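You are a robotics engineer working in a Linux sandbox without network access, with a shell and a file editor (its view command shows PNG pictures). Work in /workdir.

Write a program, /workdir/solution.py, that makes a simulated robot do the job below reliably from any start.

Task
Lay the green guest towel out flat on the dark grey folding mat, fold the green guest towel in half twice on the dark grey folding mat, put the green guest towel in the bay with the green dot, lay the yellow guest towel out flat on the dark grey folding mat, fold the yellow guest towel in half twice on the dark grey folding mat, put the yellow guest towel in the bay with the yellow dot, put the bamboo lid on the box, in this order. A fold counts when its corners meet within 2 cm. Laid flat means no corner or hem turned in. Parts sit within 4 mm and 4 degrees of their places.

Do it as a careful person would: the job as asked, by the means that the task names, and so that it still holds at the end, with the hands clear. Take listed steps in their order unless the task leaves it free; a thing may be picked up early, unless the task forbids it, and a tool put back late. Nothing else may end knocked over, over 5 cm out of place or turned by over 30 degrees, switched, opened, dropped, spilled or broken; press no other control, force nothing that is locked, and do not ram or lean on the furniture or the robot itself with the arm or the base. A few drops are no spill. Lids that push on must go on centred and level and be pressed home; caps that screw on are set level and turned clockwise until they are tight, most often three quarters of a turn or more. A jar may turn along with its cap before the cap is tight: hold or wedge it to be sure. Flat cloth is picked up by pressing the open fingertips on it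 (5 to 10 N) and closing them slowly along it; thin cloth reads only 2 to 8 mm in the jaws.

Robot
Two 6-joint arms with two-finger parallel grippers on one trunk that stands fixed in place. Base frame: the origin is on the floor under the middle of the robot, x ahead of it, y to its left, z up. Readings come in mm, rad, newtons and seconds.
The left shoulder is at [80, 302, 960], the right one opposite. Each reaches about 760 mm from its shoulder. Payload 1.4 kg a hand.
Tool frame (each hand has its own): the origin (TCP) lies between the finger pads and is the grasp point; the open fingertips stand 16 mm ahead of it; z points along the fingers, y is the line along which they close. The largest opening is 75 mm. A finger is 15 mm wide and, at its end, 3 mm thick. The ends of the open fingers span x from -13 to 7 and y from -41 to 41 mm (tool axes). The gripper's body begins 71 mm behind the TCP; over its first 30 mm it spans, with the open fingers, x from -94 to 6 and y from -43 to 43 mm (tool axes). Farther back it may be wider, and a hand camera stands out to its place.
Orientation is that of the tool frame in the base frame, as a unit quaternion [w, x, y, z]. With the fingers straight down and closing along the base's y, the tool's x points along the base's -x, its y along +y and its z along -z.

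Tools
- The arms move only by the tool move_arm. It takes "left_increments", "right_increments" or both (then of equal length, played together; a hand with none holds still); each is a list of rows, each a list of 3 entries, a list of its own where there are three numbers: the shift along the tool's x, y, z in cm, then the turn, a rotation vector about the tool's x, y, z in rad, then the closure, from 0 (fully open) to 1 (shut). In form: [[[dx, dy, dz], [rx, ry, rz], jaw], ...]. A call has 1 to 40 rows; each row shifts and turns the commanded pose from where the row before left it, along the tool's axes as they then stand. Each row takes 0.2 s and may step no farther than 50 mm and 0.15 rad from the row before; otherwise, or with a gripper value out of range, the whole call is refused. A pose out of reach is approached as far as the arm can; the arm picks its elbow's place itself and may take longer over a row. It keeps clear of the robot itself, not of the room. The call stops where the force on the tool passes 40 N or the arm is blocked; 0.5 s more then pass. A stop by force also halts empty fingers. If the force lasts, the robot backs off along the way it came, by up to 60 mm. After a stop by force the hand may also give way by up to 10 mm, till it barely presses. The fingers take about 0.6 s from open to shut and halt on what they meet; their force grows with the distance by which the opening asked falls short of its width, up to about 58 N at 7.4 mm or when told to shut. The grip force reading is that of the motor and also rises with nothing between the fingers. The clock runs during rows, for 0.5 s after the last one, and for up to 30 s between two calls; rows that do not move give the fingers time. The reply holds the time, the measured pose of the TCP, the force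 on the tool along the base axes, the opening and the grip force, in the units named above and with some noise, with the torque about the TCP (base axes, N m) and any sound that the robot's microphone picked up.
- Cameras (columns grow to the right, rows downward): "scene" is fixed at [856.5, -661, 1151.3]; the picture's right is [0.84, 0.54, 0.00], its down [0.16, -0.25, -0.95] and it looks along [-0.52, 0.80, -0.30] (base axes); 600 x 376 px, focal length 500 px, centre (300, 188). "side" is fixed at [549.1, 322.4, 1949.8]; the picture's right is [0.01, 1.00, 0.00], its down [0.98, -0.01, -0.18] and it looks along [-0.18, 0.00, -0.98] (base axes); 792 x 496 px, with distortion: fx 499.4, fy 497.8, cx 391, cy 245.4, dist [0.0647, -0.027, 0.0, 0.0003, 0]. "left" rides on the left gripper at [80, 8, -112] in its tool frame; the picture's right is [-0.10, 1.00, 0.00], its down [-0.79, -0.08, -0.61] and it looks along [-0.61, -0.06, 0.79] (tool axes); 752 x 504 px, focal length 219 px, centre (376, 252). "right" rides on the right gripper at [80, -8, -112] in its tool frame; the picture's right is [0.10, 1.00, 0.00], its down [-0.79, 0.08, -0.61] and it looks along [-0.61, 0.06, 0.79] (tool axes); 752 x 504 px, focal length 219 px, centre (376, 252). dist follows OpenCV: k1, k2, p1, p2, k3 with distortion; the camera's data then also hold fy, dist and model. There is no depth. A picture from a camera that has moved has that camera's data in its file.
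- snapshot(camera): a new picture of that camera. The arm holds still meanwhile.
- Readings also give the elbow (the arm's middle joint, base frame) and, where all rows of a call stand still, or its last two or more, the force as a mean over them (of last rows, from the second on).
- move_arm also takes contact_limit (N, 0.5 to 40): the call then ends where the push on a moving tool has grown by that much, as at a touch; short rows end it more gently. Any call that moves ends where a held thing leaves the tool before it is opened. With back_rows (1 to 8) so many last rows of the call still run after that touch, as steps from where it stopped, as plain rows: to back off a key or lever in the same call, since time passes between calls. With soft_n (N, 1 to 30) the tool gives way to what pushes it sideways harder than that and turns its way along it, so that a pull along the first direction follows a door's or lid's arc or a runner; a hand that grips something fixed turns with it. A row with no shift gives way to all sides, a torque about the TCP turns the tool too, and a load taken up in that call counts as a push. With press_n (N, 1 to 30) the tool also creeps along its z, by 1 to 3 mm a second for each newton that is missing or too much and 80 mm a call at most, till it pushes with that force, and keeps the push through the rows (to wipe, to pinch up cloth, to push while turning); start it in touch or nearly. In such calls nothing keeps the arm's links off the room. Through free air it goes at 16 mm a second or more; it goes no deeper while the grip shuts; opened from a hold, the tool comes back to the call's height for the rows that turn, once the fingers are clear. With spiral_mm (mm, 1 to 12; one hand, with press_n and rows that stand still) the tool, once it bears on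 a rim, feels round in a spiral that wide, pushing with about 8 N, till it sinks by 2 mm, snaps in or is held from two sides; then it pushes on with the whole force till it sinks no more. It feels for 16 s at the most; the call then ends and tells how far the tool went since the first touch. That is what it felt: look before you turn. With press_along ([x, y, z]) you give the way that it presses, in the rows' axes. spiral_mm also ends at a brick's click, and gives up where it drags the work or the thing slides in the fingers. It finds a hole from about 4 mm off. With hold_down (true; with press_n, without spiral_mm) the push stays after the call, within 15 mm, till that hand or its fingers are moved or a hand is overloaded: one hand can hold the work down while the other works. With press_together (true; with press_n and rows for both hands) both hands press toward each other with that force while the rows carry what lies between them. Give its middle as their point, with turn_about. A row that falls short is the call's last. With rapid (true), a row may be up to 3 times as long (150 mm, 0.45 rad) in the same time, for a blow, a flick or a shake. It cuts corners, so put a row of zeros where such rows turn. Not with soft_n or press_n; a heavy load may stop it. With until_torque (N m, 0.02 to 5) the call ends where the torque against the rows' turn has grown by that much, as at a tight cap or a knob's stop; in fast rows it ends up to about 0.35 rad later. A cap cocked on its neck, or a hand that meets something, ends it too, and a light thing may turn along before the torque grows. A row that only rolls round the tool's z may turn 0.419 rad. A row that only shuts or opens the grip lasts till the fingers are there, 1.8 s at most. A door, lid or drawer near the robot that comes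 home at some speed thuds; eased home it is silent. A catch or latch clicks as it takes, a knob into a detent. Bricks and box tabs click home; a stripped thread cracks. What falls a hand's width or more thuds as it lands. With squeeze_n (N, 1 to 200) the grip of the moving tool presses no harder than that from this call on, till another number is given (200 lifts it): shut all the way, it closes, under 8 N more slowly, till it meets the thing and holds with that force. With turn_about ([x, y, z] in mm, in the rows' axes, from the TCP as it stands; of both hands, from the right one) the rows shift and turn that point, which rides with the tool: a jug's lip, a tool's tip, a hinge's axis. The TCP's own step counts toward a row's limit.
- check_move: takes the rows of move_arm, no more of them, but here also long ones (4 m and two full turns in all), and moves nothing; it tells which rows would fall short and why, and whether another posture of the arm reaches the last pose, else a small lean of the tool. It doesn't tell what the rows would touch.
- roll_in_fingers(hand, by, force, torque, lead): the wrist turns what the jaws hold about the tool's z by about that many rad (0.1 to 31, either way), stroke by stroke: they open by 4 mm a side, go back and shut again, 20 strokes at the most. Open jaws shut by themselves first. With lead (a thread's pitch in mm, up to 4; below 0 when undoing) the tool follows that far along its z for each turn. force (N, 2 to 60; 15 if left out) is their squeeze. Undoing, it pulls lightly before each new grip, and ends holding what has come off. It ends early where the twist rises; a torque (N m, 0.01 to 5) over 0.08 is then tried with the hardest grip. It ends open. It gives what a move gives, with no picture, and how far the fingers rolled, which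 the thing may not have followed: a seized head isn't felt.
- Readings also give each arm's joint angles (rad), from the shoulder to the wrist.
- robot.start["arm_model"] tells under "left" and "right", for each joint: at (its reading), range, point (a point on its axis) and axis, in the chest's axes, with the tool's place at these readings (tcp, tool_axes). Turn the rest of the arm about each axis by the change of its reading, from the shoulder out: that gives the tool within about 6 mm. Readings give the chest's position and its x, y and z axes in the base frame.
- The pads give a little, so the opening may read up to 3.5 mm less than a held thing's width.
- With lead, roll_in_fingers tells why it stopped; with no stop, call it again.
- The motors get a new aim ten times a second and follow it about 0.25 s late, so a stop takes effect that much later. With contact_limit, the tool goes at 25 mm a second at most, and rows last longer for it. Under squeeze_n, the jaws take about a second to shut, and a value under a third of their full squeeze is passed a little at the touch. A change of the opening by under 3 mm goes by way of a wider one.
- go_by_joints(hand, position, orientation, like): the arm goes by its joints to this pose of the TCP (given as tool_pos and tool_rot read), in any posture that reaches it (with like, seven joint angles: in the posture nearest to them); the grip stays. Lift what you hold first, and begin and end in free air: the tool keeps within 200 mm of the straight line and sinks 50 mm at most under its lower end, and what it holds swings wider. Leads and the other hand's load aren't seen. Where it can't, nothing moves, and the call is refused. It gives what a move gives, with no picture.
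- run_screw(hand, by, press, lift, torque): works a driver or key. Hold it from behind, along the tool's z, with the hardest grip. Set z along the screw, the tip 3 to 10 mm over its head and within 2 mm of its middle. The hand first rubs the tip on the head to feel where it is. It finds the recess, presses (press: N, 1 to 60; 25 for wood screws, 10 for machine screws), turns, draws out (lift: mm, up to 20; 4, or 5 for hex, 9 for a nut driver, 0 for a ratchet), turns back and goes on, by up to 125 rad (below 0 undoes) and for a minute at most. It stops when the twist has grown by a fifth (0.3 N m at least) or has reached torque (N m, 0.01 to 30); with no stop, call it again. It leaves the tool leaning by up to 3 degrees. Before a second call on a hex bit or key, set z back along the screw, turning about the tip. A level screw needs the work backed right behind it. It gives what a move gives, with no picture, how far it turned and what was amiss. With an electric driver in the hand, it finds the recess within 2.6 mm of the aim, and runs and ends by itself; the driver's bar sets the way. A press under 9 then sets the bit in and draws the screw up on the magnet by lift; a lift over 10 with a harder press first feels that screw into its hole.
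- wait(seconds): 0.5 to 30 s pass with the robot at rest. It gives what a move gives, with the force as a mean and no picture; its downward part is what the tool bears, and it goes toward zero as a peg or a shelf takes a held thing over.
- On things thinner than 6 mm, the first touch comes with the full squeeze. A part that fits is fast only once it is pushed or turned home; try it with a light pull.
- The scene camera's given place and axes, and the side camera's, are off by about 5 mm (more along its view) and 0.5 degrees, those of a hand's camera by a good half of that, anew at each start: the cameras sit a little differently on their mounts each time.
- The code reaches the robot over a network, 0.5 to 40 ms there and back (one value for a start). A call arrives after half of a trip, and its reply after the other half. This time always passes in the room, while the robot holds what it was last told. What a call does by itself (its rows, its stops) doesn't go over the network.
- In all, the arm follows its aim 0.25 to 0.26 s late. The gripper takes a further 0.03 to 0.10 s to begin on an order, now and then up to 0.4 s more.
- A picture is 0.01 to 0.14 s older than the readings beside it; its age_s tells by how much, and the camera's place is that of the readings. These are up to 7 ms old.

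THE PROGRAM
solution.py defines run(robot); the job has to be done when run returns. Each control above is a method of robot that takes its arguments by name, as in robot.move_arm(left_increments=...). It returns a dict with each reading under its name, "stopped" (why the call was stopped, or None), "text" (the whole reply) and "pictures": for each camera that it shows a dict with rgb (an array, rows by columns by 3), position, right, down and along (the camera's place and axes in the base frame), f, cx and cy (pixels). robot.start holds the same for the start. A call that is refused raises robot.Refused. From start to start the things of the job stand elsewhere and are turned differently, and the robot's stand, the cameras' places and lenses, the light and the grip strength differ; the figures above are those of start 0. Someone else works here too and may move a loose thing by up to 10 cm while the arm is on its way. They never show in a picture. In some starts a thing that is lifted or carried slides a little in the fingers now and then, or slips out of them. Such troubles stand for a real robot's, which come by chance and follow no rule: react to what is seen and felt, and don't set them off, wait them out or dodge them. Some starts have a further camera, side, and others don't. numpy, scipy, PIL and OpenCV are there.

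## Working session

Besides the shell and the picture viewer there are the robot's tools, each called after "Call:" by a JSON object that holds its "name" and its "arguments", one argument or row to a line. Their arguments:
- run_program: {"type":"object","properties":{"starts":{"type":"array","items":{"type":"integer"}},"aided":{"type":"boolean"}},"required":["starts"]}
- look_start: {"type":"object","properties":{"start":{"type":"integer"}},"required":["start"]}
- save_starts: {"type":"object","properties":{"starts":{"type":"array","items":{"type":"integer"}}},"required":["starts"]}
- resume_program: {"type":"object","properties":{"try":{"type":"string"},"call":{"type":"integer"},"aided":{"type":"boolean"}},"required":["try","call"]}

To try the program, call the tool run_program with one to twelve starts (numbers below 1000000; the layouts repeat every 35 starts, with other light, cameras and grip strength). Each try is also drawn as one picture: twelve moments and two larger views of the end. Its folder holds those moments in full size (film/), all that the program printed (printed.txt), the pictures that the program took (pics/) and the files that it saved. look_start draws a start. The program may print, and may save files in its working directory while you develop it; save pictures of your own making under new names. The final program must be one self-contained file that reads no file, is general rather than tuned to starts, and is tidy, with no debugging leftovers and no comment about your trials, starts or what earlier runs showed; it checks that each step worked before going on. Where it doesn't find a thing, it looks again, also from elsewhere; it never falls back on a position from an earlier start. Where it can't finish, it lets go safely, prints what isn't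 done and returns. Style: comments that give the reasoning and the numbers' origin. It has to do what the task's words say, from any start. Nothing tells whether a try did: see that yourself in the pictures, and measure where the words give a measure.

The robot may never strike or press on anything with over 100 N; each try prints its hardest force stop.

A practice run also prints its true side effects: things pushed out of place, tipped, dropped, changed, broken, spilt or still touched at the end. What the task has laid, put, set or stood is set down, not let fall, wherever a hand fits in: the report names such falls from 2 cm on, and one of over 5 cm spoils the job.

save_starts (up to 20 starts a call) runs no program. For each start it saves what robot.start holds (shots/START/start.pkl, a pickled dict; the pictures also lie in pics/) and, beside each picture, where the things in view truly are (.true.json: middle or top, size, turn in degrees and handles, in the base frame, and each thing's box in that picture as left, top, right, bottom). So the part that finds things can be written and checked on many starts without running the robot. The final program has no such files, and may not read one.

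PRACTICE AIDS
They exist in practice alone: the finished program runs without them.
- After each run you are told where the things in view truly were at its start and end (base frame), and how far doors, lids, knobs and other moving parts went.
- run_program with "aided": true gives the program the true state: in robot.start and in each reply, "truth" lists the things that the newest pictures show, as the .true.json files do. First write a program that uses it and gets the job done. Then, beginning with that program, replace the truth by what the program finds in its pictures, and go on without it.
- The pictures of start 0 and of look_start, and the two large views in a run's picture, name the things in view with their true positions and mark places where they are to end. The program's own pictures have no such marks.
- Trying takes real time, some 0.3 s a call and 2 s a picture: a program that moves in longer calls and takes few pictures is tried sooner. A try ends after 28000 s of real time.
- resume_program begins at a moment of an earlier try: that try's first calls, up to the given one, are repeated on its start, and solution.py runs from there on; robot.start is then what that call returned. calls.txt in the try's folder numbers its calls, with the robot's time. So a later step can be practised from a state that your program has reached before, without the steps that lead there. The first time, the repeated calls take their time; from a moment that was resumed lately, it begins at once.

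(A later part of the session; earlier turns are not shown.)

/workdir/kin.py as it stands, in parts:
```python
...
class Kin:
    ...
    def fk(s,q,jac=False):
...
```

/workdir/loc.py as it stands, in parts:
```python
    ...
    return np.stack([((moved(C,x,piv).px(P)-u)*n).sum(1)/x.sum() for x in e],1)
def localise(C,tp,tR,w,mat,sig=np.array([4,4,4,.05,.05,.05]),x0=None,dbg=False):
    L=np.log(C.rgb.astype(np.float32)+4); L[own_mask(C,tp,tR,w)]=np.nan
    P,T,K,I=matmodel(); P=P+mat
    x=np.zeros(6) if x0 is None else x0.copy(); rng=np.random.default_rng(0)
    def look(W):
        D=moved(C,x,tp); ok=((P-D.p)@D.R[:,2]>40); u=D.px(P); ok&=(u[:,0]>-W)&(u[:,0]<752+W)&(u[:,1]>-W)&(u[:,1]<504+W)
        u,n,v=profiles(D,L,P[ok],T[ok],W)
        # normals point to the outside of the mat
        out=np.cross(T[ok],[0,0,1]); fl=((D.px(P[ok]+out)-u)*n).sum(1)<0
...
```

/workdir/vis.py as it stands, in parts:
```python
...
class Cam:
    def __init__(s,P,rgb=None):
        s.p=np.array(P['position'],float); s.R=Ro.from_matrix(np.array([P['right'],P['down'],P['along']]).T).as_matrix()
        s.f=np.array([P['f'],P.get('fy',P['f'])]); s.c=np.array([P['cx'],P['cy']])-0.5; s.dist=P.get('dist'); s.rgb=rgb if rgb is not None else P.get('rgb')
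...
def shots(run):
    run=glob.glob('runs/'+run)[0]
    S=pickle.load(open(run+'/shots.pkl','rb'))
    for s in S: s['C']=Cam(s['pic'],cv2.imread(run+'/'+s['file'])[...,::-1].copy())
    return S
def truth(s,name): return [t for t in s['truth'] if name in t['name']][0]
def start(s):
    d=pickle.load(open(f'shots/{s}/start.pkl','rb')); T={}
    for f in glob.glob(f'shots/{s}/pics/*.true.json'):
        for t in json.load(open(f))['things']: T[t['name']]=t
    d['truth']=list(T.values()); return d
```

View /workdir/view/a.png

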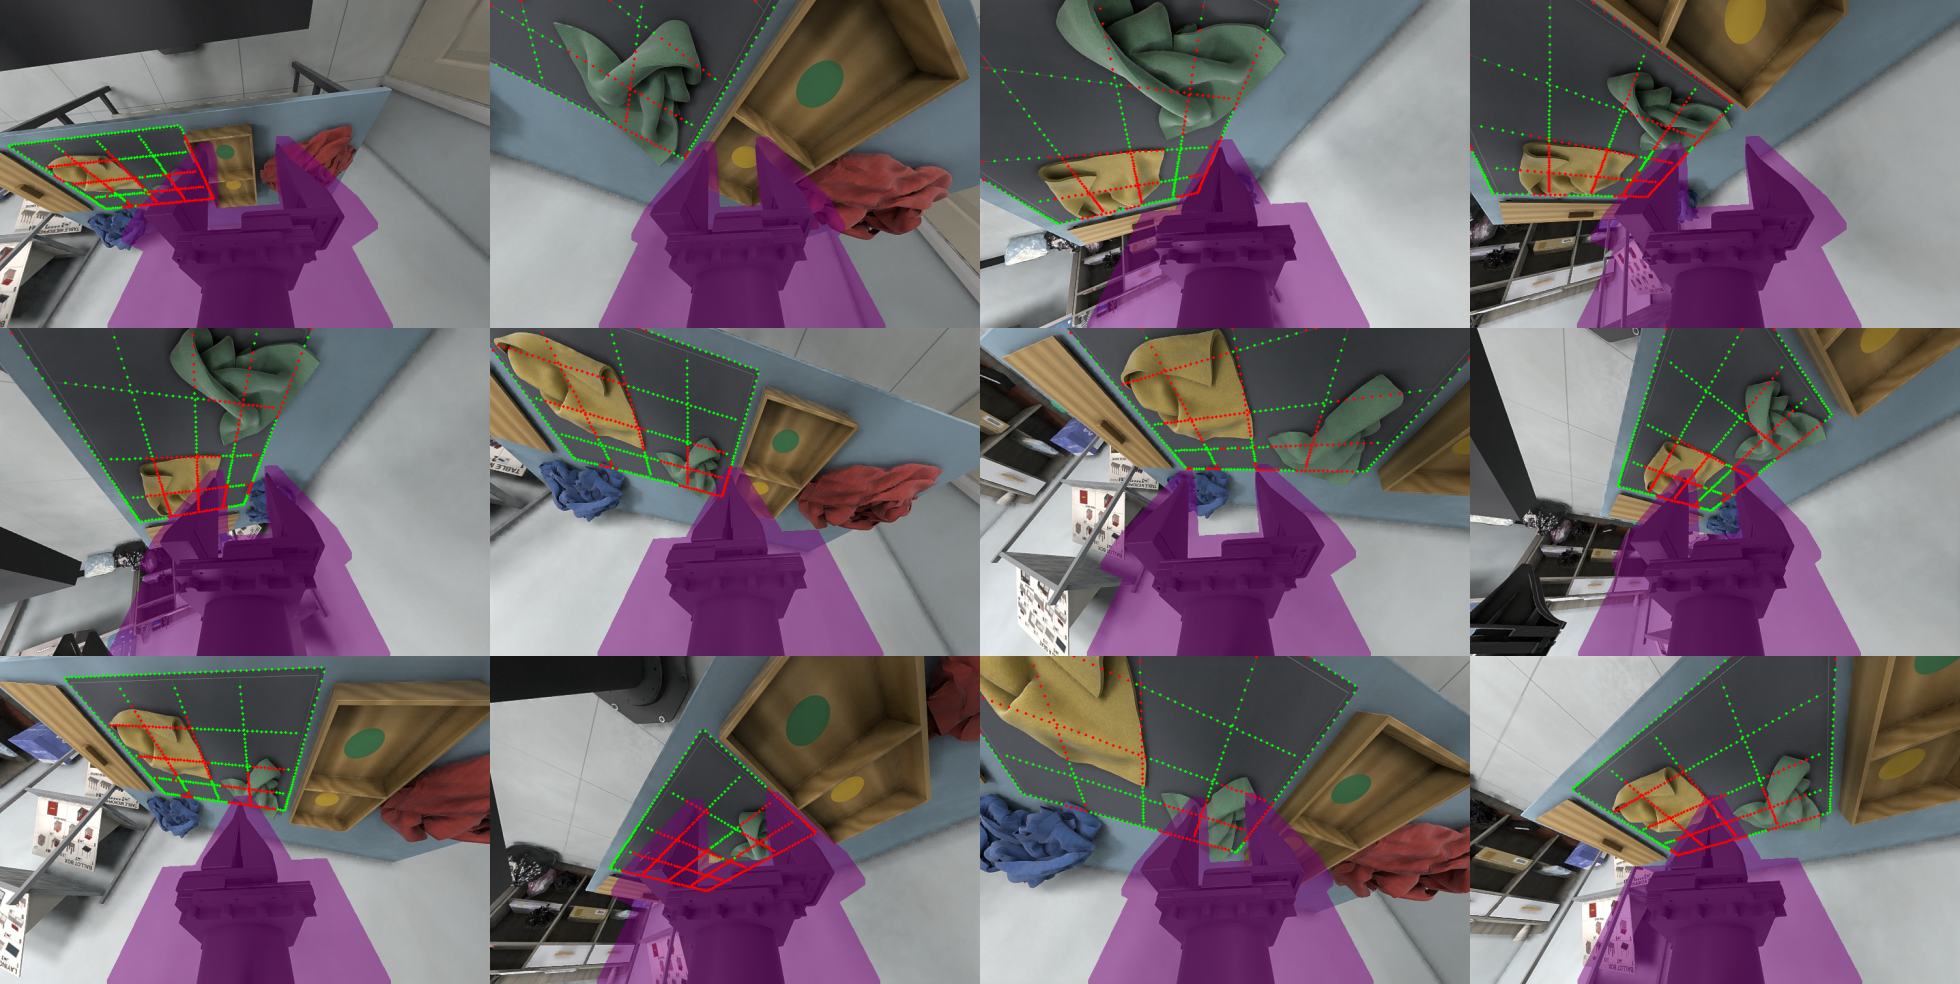

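```bash
cd /workdir; sed -i 's/sig=np.array(\[4,4,4,.05,.05,.05\])/sig=np.array([9,9,7,.05,.05,.03])/' loc.py; for s in 1 2 10 20; do python3 loc.py 007_start$s; done; cat > errfit.py <<'E'
from loc import *
from kin import Kin
np.set_printoptions(suppress=True,linewidth=200)
def basis(K,q,kind,prev):
    p,R,J,P=K.fk(q,True)
    B=[J]; sig=[.02,.02,.02,.04,.04,.04]
    cam=R@np.array([80,0,-112.])
    M=np.zeros((6,6)); M[:3,:3]=R; M[3:,3:]=R; M[:3,3:]=np.cross(R.T,-cam).T
    B.append(M); sig+=[2,2,2,.004,.004,.004]
    if 'g' in kind:
        # gravity torque from point masses
        pts=[(P[1]+P[2])/2,(P[2]+P[3])/2,P[3],P[4],(P[5]+p)/2]; ms=[1.3,1.0,.45,.4,.7]; A=J[3:].T
        tau=np.array([sum(np.cross(x-P[i],[0,0,-9.81e-3*m])@A[i] for k,(x,m) in enumerate(zip(pts,ms)) if k+1>=i) for i in range(6)])
        B.append(J*tau); sig+=[.002,.002,.002,.01,.01,.01]
    if 's' in kind:
        B.append(J*(q-[0,.8,1.5,1,1.57,0])); sig+=[.01]*6
    if 'b' in kind:
        B.append(J*np.sign(q-prev)); sig+=[.003]*6
    if 'c' in kind:
        M=np.eye(6); M[:3,3:]=np.cross(np.eye(3),p-P[0]).T; B.append(M); sig+=[2,2,2,.005,.005,.005]
    return np.hstack(B),np.array(sig)
for s in (1,2,10,20):
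  d=start(s); out=pickle.load(open(f'view/loc_007_start{s}.pkl','rb'))
  for h in ('left','right'):
    K=Kin(d['arm_model'][h]); O=[(np.array(r[h+'_joint angles'])[[0,1,3,4,5,6]],x) for hh,r,x in out if hh==h]
    X=np.array([x['x'] for q,x in O])
    print(s,h,'raw rms',np.sqrt((X[:,:3]**2).mean(0)).round(1),np.degrees(np.sqrt((X[:,3:]**2).mean(0))).round(1),'min n',min(x['n0']+x['n1'] for q,x in O))
    for kind in ('','g','gb','gs','gc','gbsc'):
        Bs=[basis(K,q,kind,O[max(i-1,0)][0]) for i,(q,x) in enumerate(O)]; sig=Bs[0][1]
        Ws=[np.linalg.inv(np.linalg.inv(x['H'])+np.diag(np.array([.7,.7,.7,.002,.002,.002])**2)) for q,x in O]
        def fit(idx):
            H=np.diag(sig**-2.); g=0
            for i in idx: H=H+Bs[i][0].T@Ws[i]@Bs[i][0]; g=g+Bs[i][0].T@Ws[i]@X[i]
            return np.linalg.solve(H,g)
        E=np.array([X[i]-Bs[i][0]@fit([j for j in range(len(O)) if j!=i]) for i in range(len(O))])
        th=fit(range(len(O)))
        print('   %-5s'%kind,'LOO',np.sqrt((E[:,:3]**2).mean(0)).round(1),np.degrees(np.sqrt((E[:,3:]**2).mean(0))).round(2), *((np.degrees(th[:6]).round(1),th[6:9].round(1),np.degrees(th[9:]).round(2)) if kind=='gb' else ()))
E
python3 errfit.py
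```

```text
1 left raw rms [1.3 1.7 5.1] [0.3 0.3 0.3] min n 59
         LOO [1.  0.9 1.1] [0.31 0.22 0.16]
   g     LOO [0.8 0.9 1.2] [0.28 0.14 0.16]
   gb    LOO [0.8 0.8 1.2] [0.27 0.14 0.17] [-0.1 -0.6 -0.5 -0.5  0.1 -0.3] [ 1.8 -2.3  3.1] [ 0.09 -0.12  0.07  0.    0.06  0.15  0.23  0.14  0.4  -0.04  0.04  0.06 -0.04  0.05  0.04]
   gs    LOO [0.8 1.  1.2] [0.29 0.14 0.16]
   gc    LOO [0.6 0.5 0.5] [0.07 0.07 0.09]
   gbsc  LOO [0.5 0.4 0.5] [0.08 0.07 0.09]
1 right raw rms [1.9 3.4 2.4] [1.3 0.9 2.7] min n 33
         LOO [2.4 3.8 1.3] [0.45 0.27 0.15]
   g     LOO [2.4 3.8 1.2] [0.45 0.27 0.15]
   gb    LOO [1.9 2.8 1.2] [0.47 0.27 0.28] [-0.2  1.3 -1.3  1.7 -0.4 -2.9] [0.4 2.5 1.4] [ 0.08 -0.07 -0.1   0.   -0.01 -0.08  0.32 -0.05 -0.21 -0.27  0.05  0.06 -0.02 -0.04  0.01]
   gs    LOO [1.6 2.2 1.1] [0.46 0.24 0.34]
   gc    LOO [0.3 0.8 0.3] [0.09 0.05 0.13]
   gbsc  LOO [0.3 0.6 0.3] [0.09 0.06 0.14]
2 left raw rms [3.2 9.  3.7] [1.2 2.9 1.9] min n 62
         LOO [2.4 3.6 2.6] [0.32 0.31 0.17]
   g     LOO [2.  3.5 1.9] [0.36 0.31 0.16]
   gb    LOO [1.7 3.5 2. ] [0.37 0.31 0.14] [-1.2  1.4 -2.9  2.9 -0.6  0.9] [ 0.4 -0.8 -2.2] [-0.16  0.35  0.01  0.   -0.03  0.14  1.19  0.93  0.35 -0.16 -0.02 -0.04  0.   -0.05  0.06]
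   gs    LOO [1.7 2.2 1.7] [0.36 0.31 0.32]
   gc    LOO [0.7 1.  0.3] [0.1  0.1  0.12]
   gbsc  LOO [0.4 0.6 0.3] [0.1 0.1 0.1]
2 right raw rms [1.2 2.2 1.4] [0.8 1.  1.1] min n 96
         LOO [0.8 1.9 1.5] [0.38 0.23 0.13]
   g     LOO [0.7 2.  1.4] [0.38 0.17 0.13]
   gb    LOO [0.8 1.7 1.4] [0.4  0.17 0.13] [-0.5  0.5 -0.7  0.8 -0.7 -1.4] [-2.1  1.4 -1.8] [-0.2  -0.   -0.05  0.    0.04  0.02  0.39  0.41  0.23 -0.12 -0.09 -0.02 -0.03 -0.04 -0.04]
   gs    LOO [0.7 1.6 1.4] [0.37 0.19 0.19]
   gc    LOO [0.5 0.7 0.4] [0.08 0.06 0.11]
   gbsc  LOO [0.3 0.4 0.4] [0.09 0.06 0.06]
10 left raw rms [3.1 3.4 1.4] [0.9 1.8 3. ] min n 77
         LOO [1.5 1.9 1.1] [0.33 0.25 0.17]
   g     LOO [1.  1.7 1.1] [0.27 0.21 0.15]
   gb    LOO [1.  1.6 1.1] [0.27 0.21 0.14] [ 1.  -1.7  0.3 -1.4  2.6  3.3] [ 1.6 -2.7  0.4] [-0.19 -0.06  0.04  0.    0.11  0.15  0.04 -0.15  0.4  -0.08 -0.06 -0.03 -0.04  0.    0.02]
   gs    LOO [1.  1.6 1.1] [0.27 0.21 0.16]
   gc    LOO [0.5 0.7 0.4] [0.07 0.08 0.1 ]
   gbsc  LOO [0.5 0.5 0.4] [0.07 0.08 0.08]
10 right raw rms [1.1 3.9 3.2] [0.5 2.2 1.8] min n 84
         LOO [1.6 2.3 1.6] [0.33 0.22 0.12]
   g     LOO [1.2 2.2 1. ] [0.33 0.22 0.12]
   gb    LOO [1.2 2.3 1. ] [0.34 0.22 0.1 ] [ 0.9 -1.8  1.7 -1.7  0.7 -1.2] [ 0.4 -0.2 -0.7] [ 0.06 -0.43 -0.01  0.    0.11 -0.13  0.58  0.43  0.24 -0.04 -0.01  0.03  0.05  0.04  0.03]
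   gs    LOO [1.1 1.9 0.9] [0.33 0.23 0.18]
   gc    LOO [0.3 0.7 0.3] [0.06 0.05 0.12]
   gbsc  LOO [0.2 0.4 0.3] [0.07 0.06 0.08]
20 left raw rms [ 5.3 14.6  4.9] [3.  2.8 0.2] min n 76
         LOO [2.2 3.2 2.6] [0.34 0.24 0.16]
   g     LOO [2.  3.3 2.2] [0.37 0.23 0.15]
   gb    LOO [1.9 3.1 2.2] [0.35 0.28 0.14] [-0.8  2.3 -3.8  5.2  0.7 -1.5] [3.3 2.6 1.9] [-0.16  0.02 -0.06  0.   -0.02 -0.02  0.66  0.41  0.2  -0.11  0.02  0.09 -0.09  0.17  0.13]
   gs    LOO [1.6 2.2 2.1] [0.38 0.25 0.3 ]
   gc    LOO [0.5 1.  0.5] [0.1  0.06 0.1 ]
   gbsc  LOO [0.6 0.7 0.5] [0.11 0.09 0.1 ]
20 right raw rms [1.2 1.4 1.2] [0.4 0.7 0.5] min n 85
         LOO [0.8 1.2 1.3] [0.46 0.24 0.1 ]
   g     LOO [0.6 1.2 1.2] [0.45 0.19 0.1 ]
   gb    LOO [0.6 1.  1.2] [0.44 0.2  0.1 ] [ 0.1 -1.3  0.6 -0.6  0.4 -0.5] [-0.3  2.   0.4] [-0.12 -0.01 -0.06  0.    0.1  -0.01  0.17 -0.53 -0.49 -0.07  0.02  0.13  0.12 -0.1   0.02]
   gs    LOO [0.7 1.2 1.3] [0.45 0.2  0.1 ]
   gc    LOO [0.5 0.8 0.4] [0.11 0.09 0.09]
   gbsc  LOO [0.4 0.6 0.3] [0.11 0.09 0.07]
```

```bash
mkdir -p /workdir/src; cd /workdir; cat > src/a_base.py <<'E'
import copy

import cv2
import numpy as np
from scipy import ndimage
from scipy.spatial.transform import Rotation

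UP = np.array([0.0, 0.0, 1.0])
FINGERS_DOWN = np.diag([-1.0, 1.0, -1.0])
HANDS = ("left", "right")

TABLE = 740.0                   # height of the work top; the calibration absorbs what it is off by
MAT = (185.0, 255.0)            # half depth and half width of the folding mat
TOWEL = 300.0                   # side of a guest towel
TIP = 16.0                      # the fingertips stand this far ahead of the TCP
OPEN = 75.0                     # largest opening of the jaws


class Trouble(Exception):
    """A step could not be done; the text says which."""


def vec(*values):
    return np.array(values, float)


def at(point, z):
    """The point over (or under) this one at height z."""
    return vec(point[0], point[1], z)


def unit(v):
    return v / max(np.linalg.norm(v), 1e-9)


def dist(a, b):
    """Distance in the plane of the table."""
    return float(np.hypot(a[0] - b[0], a[1] - b[1]))


def bearing(v):
    return float(np.arctan2(v[1], v[0]))


def heading(angle):
    return vec(np.cos(angle), np.sin(angle), 0)


def wrap(angle, period=2 * np.pi):
    return (angle + period / 2) % period - period / 2


def rot(rotvec):
    return cv2.Rodrigues(np.asarray(rotvec, float))[0]


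def rotvec(matrix):
    return Rotation.from_matrix(matrix).as_rotvec()


def nudged(p, R, change):
    """The pose after a small shift (change[:3]) and turn (change[3:]), both in base axes."""
    return p + change[:3], rot(change[3:]) @ R


# ---------------------------------------------------------------------------------------------
# Arms
# ---------------------------------------------------------------------------------------------

class Arm:
    """One arm: its reach, what it was last told, and how far its readings are from the truth.

    Link lengths and joint ranges are those of robot.start["arm_model"].
    """

    UPPER, FORE, FORE_RISE, WRIST = 264.0, 252.2, 0.240, 74.0
    WRIST_TO_TCP = vec(44.0, 0, 166.3)
    CAMERA = vec(80.0, 0, -112.0)
    STIFFNESS = vec(80, 80, 80, 10, 10, 10) * 1000.0      # N mm per rad, from pressing on the table
    # Spread of the unknown errors: joint zeros, sag under the arm's weight, the arm's foot (which also
    # takes up the error of the first estimate of the mat), and the camera's mount.
    SPREAD = np.r_[[0.02, 0.03, 0.03, 0.04, 0.04, 0.04], [0.002, 0.002, 0.01, 0.01],
                   [12, 12, 4, 0.008, 0.008, 0.025], [2.5, 2.5, 2.5, 0.004, 0.004, 0.004]]

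    def __init__(self, name, reply):
        self.name = name
        self.side = 1 if name == "left" else -1
        self.foot = vec(60, 300 * self.side, 919)
        self.information = np.diag(self.SPREAD ** -2)
        self.errors = np.zeros(len(self.SPREAD))
        self.read(reply)
        self.jaw = 1 - self.width / OPEN
        self.resync()

    def read(self, reply):
        w, x, y, z = reply[self.name + "_tool_rot"]
        self.reading = vec(*reply[self.name + "_tool_pos"]), Rotation.from_quat([x, y, z, w]).as_matrix()
        self.width = reply[self.name + "_grip_width"]
        self.force = vec(*reply.get(self.name + "_mean force", reply[self.name + "_wrist_force"]))

    def resync(self):
        """Take the measured pose as the commanded one, as the robot does after a stop."""
        self.command = self.reading
        self.goal = self.pose
        self.push = 0.0

    def chain(self, p, R):
        """Joint points, joint axes, and the room (rad) left to the nearest joint limit; negative if out of reach."""
        wrist = p - R @ self.WRIST_TO_TCP
        out = unit(at(wrist - self.foot, 0))
        across = vec(-out[1], out[0], 0)
        z = R[:, 2]
        pitch = np.arctan2(-z[2], z @ out)
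        ahead = out * np.cos(pitch) - UP * np.sin(pitch)
        over = out * np.sin(pitch) + UP * np.cos(pitch)
        shoulder = at(self.foot, 960) + 20 * out
        hinge = wrist - self.WRIST * ahead
        span = hinge - shoulder
        length = np.linalg.norm(span)
        cos_bend = (length ** 2 - self.UPPER ** 2 - self.FORE ** 2) / (2 * self.UPPER * self.FORE)
        bend = np.arccos(np.clip(cos_bend, -1, 1))
        lean = np.arctan2(span @ out, span[2]) - np.arctan2(self.FORE * np.sin(bend),
                                                            self.UPPER + self.FORE * np.cos(bend))
        elbow = shoulder + self.UPPER * (out * np.sin(lean) + UP * np.cos(lean))
        flex = pitch - (lean + bend + self.FORE_RISE - np.pi / 2)
        roll = np.arctan2(R[:, 1] @ over, -R[:, 0] @ over)
        # The elbow is kept 0.3 rad short of straight, where the arm could no longer follow.
        room = min(bend - 0.3 - 4 * max(cos_bend - 1, 0), 2.8 - bend, 1.536 - abs(flex), 2.059 - abs(roll),
                   2.059 - lean, 1.536 - abs(np.arcsin(np.clip(z @ across, -1, 1))))
        points = np.array([self.foot, shoulder, elbow, hinge, wrist, wrist])
        return points, np.array([UP, across, across, across, over, z]), room

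    def jacobian(self, p, R):
        points, axes, _ = self.chain(p, R)
        return np.vstack([np.cross(axes, p - points).T, axes.T]), points, axes

    def error_terms(self, p, R):
        """How each unknown error moves the tool (all but the last six) and its camera (all of them)."""
        J, points, axes = self.jacobian(p, R)
        # Rough link masses (kg): they only give the sag its shape, its size is fitted.
        centres = np.array([points[1:3].mean(0), points[2:4].mean(0), points[3], (points[5] + p) / 2])
        weights = -9.81e-3 * np.outer([1.3, 1.0, 0.85, 0.7], UP)
        load = [np.cross(centres[j - 1:] - points[j], weights[j - 1:]).sum(0) @ axes[j] for j in range(1, 5)]
        foot = np.eye(6)
        foot[:3, 3:] = np.cross(np.eye(3), p - self.foot).T
        mount = np.kron(np.eye(2), R)
        mount[:3, 3:] = np.cross(R @ self.CAMERA, R.T).T
        return np.hstack([J, J[:, 1:5] * load, foot, mount])

    def tool_error(self, p, R):
        return self.error_terms(p, R)[:, :-6] @ self.errors[:-6]

    @property
    def pose(self):
        """Where the tool truly is."""
        return nudged(*self.reading, self.tool_error(*self.reading))

    def as_read(self, p, R):
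        """What the readings say when the tool truly is at this pose."""
        rough = nudged(p, R, -self.tool_error(p, R))
        return nudged(p, R, -self.tool_error(*rough))

    def learn(self, terms, change, information):
        """Kalman update with one measured error of the camera's pose."""
        weight = np.linalg.inv(np.linalg.inv(information) + np.diag(vec(0.6, 0.6, 0.6, 0.002, 0.002, 0.002) ** 2))
        self.information = self.information + terms.T @ weight @ terms
        self.errors = self.errors + np.linalg.solve(self.information,
                                                    terms.T @ weight @ (change - terms @ self.errors))

    def outward(self, p):
        return bearing(p[:2] - self.foot[:2])

    def room(self, p, R):
        return self.chain(*nudged(p, R, -self.tool_error(p, R)))[2]

    def leaned(self, p, R, axis=None, room=0.1, most=1.5):
        """R, leaned outward as little as it takes to reach p; None if no lean up to most (rad) will do."""
        if axis is None:
            axis = -np.cross(UP, heading(self.outward(p)))
        error = self.tool_error(p, R)
        for angle in np.arange(0, most + 1e-6, 0.025):
            leaning = rot(axis * angle) @ R
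            if self.chain(*nudged(p, leaning, -error))[2] >= room:
                return leaning
        return None

    def downward(self, p, yaw=None, lean=0.0):
        """Fingers down with the camera facing along yaw (default: away from the shoulder), leaned to reach p."""
        yaw = self.outward(p) if yaw is None else yaw
        R = self.leaned(p, rot(UP * yaw) @ rot([0, -lean, 0]) @ FINGERS_DOWN)
        if R is None:
            raise Trouble(f"the {self.name} hand cannot reach {np.round(p)}")
        return R

    def command_for(self, p, R, push):
        """The command that brings the tool to this pose and has it bear down there with push (N)."""
        p, R = self.as_read(p, R)
        if push:
            J = self.jacobian(p, R)[0]
            p, R = nudged(p, R, J @ (-push * J[2] / self.STIFFNESS))
        return p, R


class Way:
    """A waypoint. What is left out stays as it was; width is the opening in mm, push in N."""

    def __init__(self, p=None, R=None, width=None, push=None):
        self.p, self.R, self.width, self.push = p, R, width, push

    def after(self, last):
        return Way(*(old if new is None else new for new, old in zip(vars(self).values(), vars(last).values())))

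    def toward(self, end, t):
        return Way(self.p + (end.p - self.p) * t, self.R @ rot(rotvec(self.R.T @ end.R) * t),
                   self.width + (end.width - self.width) * t, self.push + (end.push - self.push) * t)


class Body:
    """Moves both arms along waypoints given as true poses, and takes their pictures."""

    def __init__(self, robot):
        self.robot = robot
        self.reply = robot.start
        self.arms = {name: Arm(name, robot.start) for name in HANDS}
        self.left, self.right = self.arms.values()

    def move(self, ways, step=45.0, rows=1, rest=0, **options):
        """ways: {arm: Way or list of Ways}, played together. Returns False if the robot stopped early.

        Each leg takes at least so many rows (0.2 s each) of at most step mm; rest rows follow to settle.
        """
        ways = {arm: way if isinstance(way, list) else [way] for arm, way in ways.items()}
        paths = {arm: [Way(*arm.goal, OPEN * (1 - arm.jaw), arm.push)] for arm in ways}
        for leg in range(max(map(len, ways.values()))):
            ends = {arm: (way[leg] if leg < len(way) else Way()).after(paths[arm][-1]) for arm, way in ways.items()}
            count = rows
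            for arm, end in ends.items():
                last = paths[arm][-1]
                count = max(count, np.linalg.norm(end.p - last.p) / step,
                            np.linalg.norm(rotvec(last.R.T @ end.R)) / 0.135)
            count = int(np.ceil(count))
            for arm, end in ends.items():
                paths[arm] += [paths[arm][-1].toward(end, (k + 1) / count) for k in range(count)]
        commands = {}
        for arm, path in paths.items():
            for way in path[1:]:
                reachable = arm.leaned(way.p, way.R, room=0.05)
                if reachable is None:
                    raise Trouble(f"the {arm.name} hand cannot reach {np.round(way.p)}")
                way.R = reachable
            commands[arm] = [Way(*arm.command, path[0].width, 0)]
            commands[arm] += [Way(*arm.command_for(way.p, way.R, way.push), way.width, 0) for way in path[1:]]
        if not self.play(commands, rest, options):
            return False
        for arm, path in paths.items():
            arm.goal, arm.push = (path[-1].p, path[-1].R), path[-1].push
        return True

    def play(self, commands, rest, options):
        """Send commanded poses as rows, split where they exceed a row's 50 mm or 0.15 rad."""
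        rows = {arm: [] for arm in commands}
        for k in range(1, len(next(iter(commands.values())))):
            legs = {arm: path[k - 1:k + 1] for arm, path in commands.items()}
            parts = int(np.ceil(max(max(np.linalg.norm(b.p - a.p) / 49.5, np.linalg.norm(rotvec(a.R.T @ b.R)) / 0.148, 1)
                                    for a, b in legs.values())))
            for arm, (a, b) in legs.items():
                for part in range(parts):
                    here, there = a.toward(b, part / parts), a.toward(b, (part + 1) / parts)
                    rows[arm].append([(here.R.T @ (there.p - here.p) / 10).tolist(), rotvec(here.R.T @ there.R).tolist(),
                                      float(np.clip(1 - there.width / OPEN, 0, 1))])
        for arm in rows:
            rows[arm] += [[[0, 0, 0], [0, 0, 0], rows[arm][-1][2]]] * rest
        for first in range(0, len(next(iter(rows.values()))), 40):
            self.call("move_arm", **{arm.name + "_increments": r[first:first + 40] for arm, r in rows.items()}, **options)
            for arm in rows:
                arm.jaw = rows[arm][first:first + 40][-1][2]
            if self.reply["stopped"] or "as far as the arm can" in self.reply["text"]:
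                self.call("move_arm", **{arm.name + "_increments": [[[0, 0, 0], [0, 0, 0], arm.jaw]] * 2 for arm in rows})
                for arm in rows:
                    arm.resync()
                return False
        for arm, path in commands.items():
            arm.command = path[-1].p, path[-1].R
        return True

    def call(self, control, **arguments):
        self.reply = getattr(self.robot, control)(**arguments)
        for arm in self.arms.values():
            arm.read(self.reply)

    def snapshot(self, camera):
        return self.robot.snapshot(camera=camera)["pictures"][camera]
E
cat > src/b_cam.py <<'E'


# ---------------------------------------------------------------------------------------------
# Pictures
# ---------------------------------------------------------------------------------------------

class View:
    """A picture and the camera that took it. log holds the logarithm of the colours: ratios of
    colours, which shading leaves alone, are differences there. Pixels hidden by the hand are NaN."""

    def __init__(self, picture):
        self.p = vec(*picture["position"])
        self.R = Rotation.from_matrix(np.array([picture["right"], picture["down"], picture["along"]]).T).as_matrix()
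        self.focal = vec(picture["f"], picture.get("fy", picture["f"]))
        self.centre = vec(picture["cx"], picture["cy"]) - 0.5
        self.distortion = picture.get("dist")
        self.log = np.log(np.asarray(picture["rgb"], np.float32)[..., :3] + 4)

    def pixels(self, points):
        c = (points - self.p) @ self.R
        u = c[..., :2] / np.maximum(c[..., 2:], 1e-3)
        if self.distortion is not None:
            k1, k2, _, _, k3 = self.distortion        # the tangential terms stay below a tenth of a pixel
            r = np.minimum((u * u).sum(-1, keepdims=True), 1.5)
            u = u * (1 + r * (k1 + r * (k2 + r * k3)))
        return np.clip(u * self.focal + self.centre, -9000, 9000)

    def sample(self, pixels):
        """Log colours at an (n, m, 2) array of pixels."""
        pixels = pixels.astype(np.float32)
        return cv2.remap(self.log, pixels[..., 0], pixels[..., 1], cv2.INTER_LINEAR, borderValue=(np.nan,) * 3)

    def moved(self, change, pivot):
        """The same picture with the camera shifted, and turned about pivot."""
        other = copy.copy(self)
        turn = rot(change[3:])
        other.p, other.R = pivot + turn @ (self.p - pivot) + change[:3], turn @ self.R
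        return other

    def hide(self, hulls):
        """Blank the convex bodies with these corner points."""
        mask = np.zeros(self.log.shape[:2], np.uint8)
        for points in hulls:
            points = points[(points - self.p) @ self.R[:, 2] > 5]
            if len(points) > 2:
                cv2.fillConvexPoly(mask, cv2.convexHull(self.pixels(points).astype(np.int32)), 1)
        self.log[cv2.dilate(mask, np.ones((9, 9), np.uint8)) > 0] = np.nan


def hand_hulls(p, R, width):
    """Corner points of the two wedge-shaped fingers and of the gripper's body."""
    wedge = vec((7, -1, 18), (-13, -1, 18), (7, 5, 18), (-13, 5, 18), (8, -1, -71), (8, 26, -60),
                (8, 26, -75), (-94, 26, -60), (-94, -1, -60)) + (0, width / 2, 0)
    body = vec(*[(x, y, z) for x in (8, -94) for y in (-46, 46) for z in (-62, -135)])
    return [points @ R.T + p for points in (wedge, wedge * (1, -1, 1), body)]


class Outline:
    """Straight edges of a known thing, sampled every 10 mm, each with the kind of edge it is."""

    def __init__(self, lines):
        samples = []
        for a, b, kind in lines:
            a, b = vec(*a), vec(*b)
            count = max(1, int(np.linalg.norm(b - a) / 10))
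            samples += [(a + (b - a) * (k + 0.5) / count, unit(b - a), kind) for k in range(count)]
        self.points, self.along, self.kinds = (np.array(column) for column in zip(*samples))

    def placed(self, p, R):
        other = copy.copy(self)
        other.points, other.along = self.points @ R.T + p, self.along @ R.T
        return other


def rectangle(half_x, half_y, z, kind):
    """Anticlockwise, so that the outside lies to the right of each edge."""
    corners = [(-half_x, -half_y, z), (half_x, -half_y, z), (half_x, half_y, z), (-half_x, half_y, z)]
    return [(corners[k - 1], corners[k], kind) for k in range(4)]


MAT_EDGE, MAT_LINE = range(2)
MAT_OUTLINE = Outline(rectangle(*MAT, 0, MAT_EDGE)
                      + [((t * MAT[0], 15 - MAT[1], 0), (t * MAT[0], MAT[1] - 15, 0), MAT_LINE) for t in (-.5, 0, .5)]
                      + [((15 - MAT[0], t * MAT[1], 0), (MAT[0] - 15, t * MAT[1], 0), MAT_LINE) for t in (-.5, 0, .5)])


def edge_strength(profiles, kinds):
    """How much each place along each profile (inside to outside) looks like its kind of edge; 1 is a clear one."""
    def shifted(k):
        return profiles[:, 4 + k:profiles.shape[1] - 4 + k]

    def light(k):
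        return shifted(k).mean(2)

    inside, outside = (shifted(-2) + shifted(-3)) / 2, (shifted(2) + shifted(3)) / 2
    change = outside - inside
    bluer, greener = change[..., 2] - change[..., 0], change[..., 1] - change[..., 0]
    grey = (np.abs(inside[..., 2] - inside[..., 0] - 0.05) < 0.25) & \
           (np.abs(inside[..., 1] - (inside[..., 0] + inside[..., 2]) / 2) < 0.12)
    # The table is lighter than the mat and some 0.15 bluer; the printed lines are a tenth lighter.
    border = (light(1) - light(-1)) / 0.2 * grey * np.clip((bluer - 0.02) / 0.06, 0, 1) * \
             (bluer < 0.45) * (greener > 0.02) * (greener < 0.35)
    line = (light(0) - np.maximum(inside.mean(2), outside.mean(2))) / 0.06 * grey * (np.abs(change).max(2) < 0.1)
    return np.maximum(np.nan_to_num(np.choose(kinds[:, None], [border, line])), 0)


def edge_search(view, outline, pivot, reach):
    """Edge strengths up to reach pixels to either side of each sample, and how a change of the camera moves it."""
    u = view.pixels(outline.points)
    rows, columns = view.log.shape[:2]
    seen = ((outline.points - view.p) @ view.R[:, 2] > 40) & (u > -reach).all(1) & (u < (columns + reach, rows + reach)).all(1)
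    if seen.sum() < 5:
        return None
    points, along, u = outline.points[seen], outline.along[seen], u[seen]
    tangent = view.pixels(points + 5 * along) - view.pixels(points - 5 * along)
    normal = tangent[:, ::-1] * (-1, 1) / np.maximum(np.linalg.norm(tangent, axis=1), 1e-6)[:, None]
    normal[((view.pixels(points + np.cross(along, UP)) - u) * normal).sum(1) < 0] *= -1
    across = np.arange(-reach - 4, reach + 5)
    grid = (u[:, None, None] + normal[:, None, None] * across[:, None, None]
            + tangent[:, None, None] * np.linspace(-0.5, 0.5, 7)[:, None])
    profiles = view.sample(grid.reshape(len(u), -1, 2)).reshape(len(u), len(across), 7, 3).mean(2)
    slopes = np.stack([((view.moved(d, pivot).pixels(points) - u) * normal).sum(1) / d.sum()
                       for d in np.diag([0.1] * 3 + [1e-3] * 3)], 1)
    return edge_strength(profiles, outline.kinds[seen]), slopes, outline.kinds[seen]


def align(view, outline, pivot, expected, covariance):
    """The change of the camera's pose that lays the outline onto its edges in the picture.

    Random changes drawn from the prior are scored first, in ever narrower windows, then a robust least
    squares fit finishes. Returns the change, its information matrix and the number of samples that fit.
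    """
    prior, root = np.linalg.inv(covariance), np.linalg.cholesky(covariance)
    draws = np.random.default_rng(0).normal(size=(3000, 6)) @ root.T
    draws[0] = 0
    change = expected.copy()
    for reach, share, blur in ((60, 1.0, 4), (30, 0.45, 2), (14, 0.2, 1)):
        found = edge_search(view.moved(change, pivot), outline, pivot + change[:3], reach)
        if found is None:
            return expected, prior, 0
        strength, slopes, kinds = found
        strength = np.minimum(strength, 1) * np.where(kinds == MAT_LINE, 0.4, 1)[:, None]
        strength = ndimage.gaussian_filter1d(ndimage.maximum_filter1d(strength, 2 * blur + 1, axis=1), blur / 1.5, axis=1)
        places = np.clip(np.rint(share * draws @ slopes.T + reach).astype(int), 0, 2 * reach)
        off = change + share * draws - expected
        scores = strength[np.arange(len(strength)), places].sum(1) - 0.5 * ((off @ prior) * off).sum(1)
        change = change + share * draws[scores.argmax()]
    for reach in (7, 4, 3, 3):
        found = edge_search(view.moved(change, pivot), outline, pivot + change[:3], reach)
        if found is None:
            return expected, prior, 0
        strength, slopes, _ = found
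        k = strength[:, 1:-1].argmax(1) + 1
        before, peak, after = (strength[np.arange(len(k)), k + j] for j in (-1, 0, 1))
        offsets = k - reach + np.clip((before - after) / np.minimum(2 * (before + after - 2 * peak), -1e-6), -0.5, 0.5)
        trust = np.minimum(peak, 1) * (peak > 0.35) * (peak >= np.maximum(before, after))
        step = np.zeros(6)
        for _ in range(8):
            misses = offsets - slopes @ step
            weights = trust / (1 + (5 * misses / reach) ** 2) / 0.7 ** 2        # an edge is good to 0.7 px
            information = slopes.T @ (slopes * weights[:, None])
            step = np.linalg.solve(information + prior, slopes.T @ (weights * offsets) - prior @ (change - expected))
        change = np.r_[change[:3] + step[:3], rotvec(rot(step[3:]) @ rot(change[3:]))]
    return change, information + 1e-3 * prior, int(((trust > 0) & (np.abs(misses) < 1)).sum())


def hand_view(arm, picture, mat):
    """The arm's picture with its camera placed truly; what it shows of the mat also refines the arm's errors."""
    view = View(picture)
    view.hide(hand_hulls(*arm.reading, arm.width))
    pivot = arm.reading[0]
    terms = arm.error_terms(*arm.reading)
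    change = terms @ arm.errors
    covariance = terms @ np.linalg.inv(arm.information) @ terms.T + np.diag(vec(1.5, 1.5, 1.5, .005, .005, .005) ** 2)
    fitted, information, view.fits = align(view, MAT_OUTLINE.placed(*mat), pivot, change, covariance)
    if view.fits >= 40:
        change = fitted
        arm.learn(terms, fitted, information)
    return view.moved(change, pivot)
E
cat > dev.py <<'E'
import time, pickle, glob, os
def load():
    src=''.join(open(f).read() for f in sorted(glob.glob('/workdir/src/*.py')))
    return src
exec(compile(load(),'src','exec'),globals())
class Rec:
    """wraps the robot: logs calls, saves pictures with the truth"""
    def __init__(s,robot):
        s._r=robot; s.start=robot.start; s.Refused=robot.Refused; s.f=open('log.txt','w'); s.t0=time.time(); s.last=robot.start; s.truth={}; s.n=0; s.tag=''; s.shots=[]; s.quiet=False
        s._t(robot.start)
    def _t(s,r):
        for t in r.get('truth') or []: s.truth[t['name']]=t
    def T(s,name): return [t for n,t in s.truth.items() if name in n][0]
    def corners(s,c='green'): return np.array(s.T(c+' guest')['own_corners'])
    def log(s,*a): print('[%.0f/%.1f]'%(time.time()-s.t0,s.last['time']),*[np.round(x,1).tolist() if isinstance(x,np.ndarray) else (round(x,2) if isinstance(x,float) else x) for x in a],file=s.f,flush=True)
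    def tlog(s,c):
        t=s.T(c+' guest'); s.log('   truth',c,np.array(t['own_corners']).astype(int).tolist(),t['lies_open'],t['top_z'])
    def __getattr__(s,name):
        def f(**k):
            r=getattr(s._r,name)(**k); s._t(r); s.calls=getattr(s,'__dict__').get('calls',0)+1
            if name=='snapshot':
                c=k['camera']; P=r['pictures'][c]; s.n+=1; fn=f's{s.n:03d}_{s.tag}_{c}.png'
                cv2.imwrite(fn,np.asarray(P['rgb'])[...,::-1])
                s.shots.append(dict(file=fn,cam=c,call=s.calls,pic={a:b for a,b in P.items() if a!='rgb'},truth=list(s.truth.values()),r={a:b for a,b in s.last.items() if a not in('pictures','truth','text','arm_model')}))
                pickle.dump(s.shots,open('shots.pkl','wb'))
            elif 'time' in r:
                s.last=r
                odd=[l[:150] for l in r['text'].split('\n') if any(w in l for w in('short','sound','heard','stopped'))]
                if odd or not s.quiet:
                    s.log('#%d'%s.calls,*[x for h in HANDS if h+'_increments' in k for x in(h[0].upper(),len(k[h+'_increments']),np.array(r[h+'_tool_pos']).round().astype(int),'F',np.array(r.get(h+'_mean force',r[h+'_wrist_force'])),'w',r[h+'_grip_width'],r[h+'_grip_force'])],*odd)
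            return r
        return f
class Dev(Body):
    def __init__(s,robot,cal=None):
        s.rec=Rec(robot); super().__init__(s.rec); s.log=s.rec.log
        m=s.rec.T('mat'); s.mat=vec(*m['top']),rot(UP*np.radians(m['yaw']+90))
        if cal:
            for a,(e,i) in zip(s.arms.values(),pickle.load(open(glob.glob('/workdir/runs/'+cal+'/cal.pkl')[0],'rb'))): a.errors,a.information=e,i; a.resync()
        for a in s.arms.values():
            if a.width<20: a.jaw=1.
    def M(s,x,y,z=0): return s.mat[0]+s.mat[1]@vec(x,y,z)
    def look(s,arm,tag=''):
        s.rec.tag=tag; v=hand_view(arm,s.snapshot(arm.name),s.mat); s.rec.shots[-1]['fit']=(v.p,v.R,v.fits)
        pickle.dump([(a.errors,a.information) for a in s.arms.values()],open('cal.pkl','wb')); return v
    def snap(s,tag,*cams):
        for c in cams:
            if c in HANDS: s.look(s.arms[c],tag)
            else: s.rec.tag=tag; s.snapshot(c)
    def home(s,*arms):
        s.move({a:Way(p:=vec(300,a.side*260,960),a.downward(p,-a.side*.4),OPEN) for a in arms or s.arms.values()})
    def calibrate(s):
        q=s.rec.quiet; s.rec.quiet=True
        for x,y,z,yaw,lean in [(-90,200,220,-.4,0),(-60,130,130,-1.3,0.1),(40,160,140,.3,.45),(30,120,190,-.7,.5)]:
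            W={}
            for a in s.arms.values():
                p=s.M(x,0,z); p[1]=a.side*y+s.mat[0][1]*.6
                W[a]=Way(p,a.downward(p,a.side*yaw,lean),OPEN)
            s.move(W,rest=1)
            for a in s.arms.values():
                before=a.pose[0]; v=s.look(a,'cal'); s.log('cal',a.name,v.fits,a.pose[0]-before,a.pose[0]-a.reading[0])
        s.rec.quiet=q
E
cat > solution.py <<'E'
import sys; sys.path.insert(0,'/workdir')
from dev import *
def run(robot):
    d=Dev(robot); d.calibrate(); d.home()
    data=[]
    for a,p,lean,dy in [(d.left,d.M(-150,200),0,0),(d.left,d.M(-140,0),0,1.2),(d.right,d.M(150,-30),.45,0),(d.right,d.M(-160,-60),0,-1.)]:
        R=a.downward(p+UP*60,a.outward(p)+dy,lean)
        c=p-R[:,2]*TIP
        d.move({a:Way(c+UP*60,R,50)}); d.move({a:Way(c+UP*4)},step=20,rest=2)
        for f in (0,4,8,14,0):
            d.move({a:Way(c,push=f)},rows=2,rest=3)
            d.log('push',f,'true-goal',a.pose[0]-c,np.degrees(rotvec(a.pose[1]@R.T)),'cmd-read',a.command[0]-a.reading[0])
            data.append((a.name,a.command,a.reading,a.force,d.reply[a.name+'_ft_torque']))
        d.move({a:Way(c+UP*80)}); d.home(a)
    pickle.dump(data,open('stiff.pkl','wb'))
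E
python3 - <<'E'
from dev import *
import pickle
from kin import Kin
d=pickle.load(open('shots/2/start.pkl','rb'))
for h in HANDS:
    a=Arm(h,d); K=Kin(d['arm_model'][h])
    for q in ([.3,.5,1.5,1,1.2,.7],[-.3,1.1,.9,.4,1.9,-2.0],[.5,.2,1.6,1.5,1.5,0]):
        p,R,J,P=K.fk(np.array(q),True); J2,pts,ax=a.jacobian(p,R)
        print(np.abs(np.abs(J)-np.abs(J2)).max().round(2),a.chain(p,R)[2].round(3))
E
```

```text
0.06 0.536
0.06 0.059
0.05 0.036
0.06 0.535
0.08 0.059
0.05 0.036
```

Call:
{"name": "run_program", "arguments": {
  "starts": [2],
  "aided": true
}}

```text
start 2: the program ran to its end; ended at 68 s after 54 calls; force stops 0; side effects: none; picture: runs/008_start2/film.png
truly, at the start (base frame, mm): green guest towel middle [463.0, 152.0, 756.0], its own corners [[463.0, 207.0, 743.0], [392.0, 158.0, 743.0], [470.0, 22.0, 747.0], [580.0, 229.0, 777.0]], 44% lying open; dark grey folding mat top [415.0, 5.0, 740.0], turned -90.0 degrees; bay with the green dot top [335.0, 365.0, 746.0], turned -90.0 degrees; yellow guest towel middle [385.0, -138.0, 754.0], its own corners [[426.0, -129.0, 743.0], [338.0, -201.0, 743.0], [366.0, -108.0, 772.0], [508.0, -44.0, 743.0]], 49% lying open; bay with the yellow dot top [505.0, 365.0, 746.0], turned -90.0 degrees; bamboo lid middle [404.0, -323.0, 758.0], turned -85.0 degrees; bamboo towel box middle [420.0, 365.0, 767.0], turned -90.0 degrees
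truly, at the end (base frame, mm): green guest towel middle [463.0, 152.0, 756.0], its own corners [[463.0, 207.0, 743.0], [392.0, 158.0, 743.0], [470.0, 22.0, 747.0], [580.0, 229.0, 777.0]], 44% lying open; dark grey folding mat top [415.0, 5.0, 740.0], turned -90.0 degrees; bay with the green dot top [335.0, 365.0, 746.0], turned -90.0 degrees; yellow guest towel middle [385.0, -138.0, 754.0], its own corners [[426.0, -129.0, 743.0], [338.0, -201.0, 743.0], [366.0, -108.0, 772.0], [508.0, -44.0, 743.0]], 49% lying open; bay with the yellow dot top [505.0, 365.0, 746.0], turned -90.0 degrees; bamboo lid middle [404.0, -323.0, 758.0], turned -85.0 degrees; bamboo towel box middle [420.0, 365.0, 767.0], turned -90.0 degrees; red t-shirt middle [430.0, 628.0, 770.0], its own corners (two of the hem, then the upper outer ends) [[383.0, 793.0, 750.0], [447.0, 708.0, 810.0], [558.0, 671.0, 751.0], [331.0, 721.0, 782.0]], the middle of its top edge [493.0, 478.0, 752.0], 19% lying open
```

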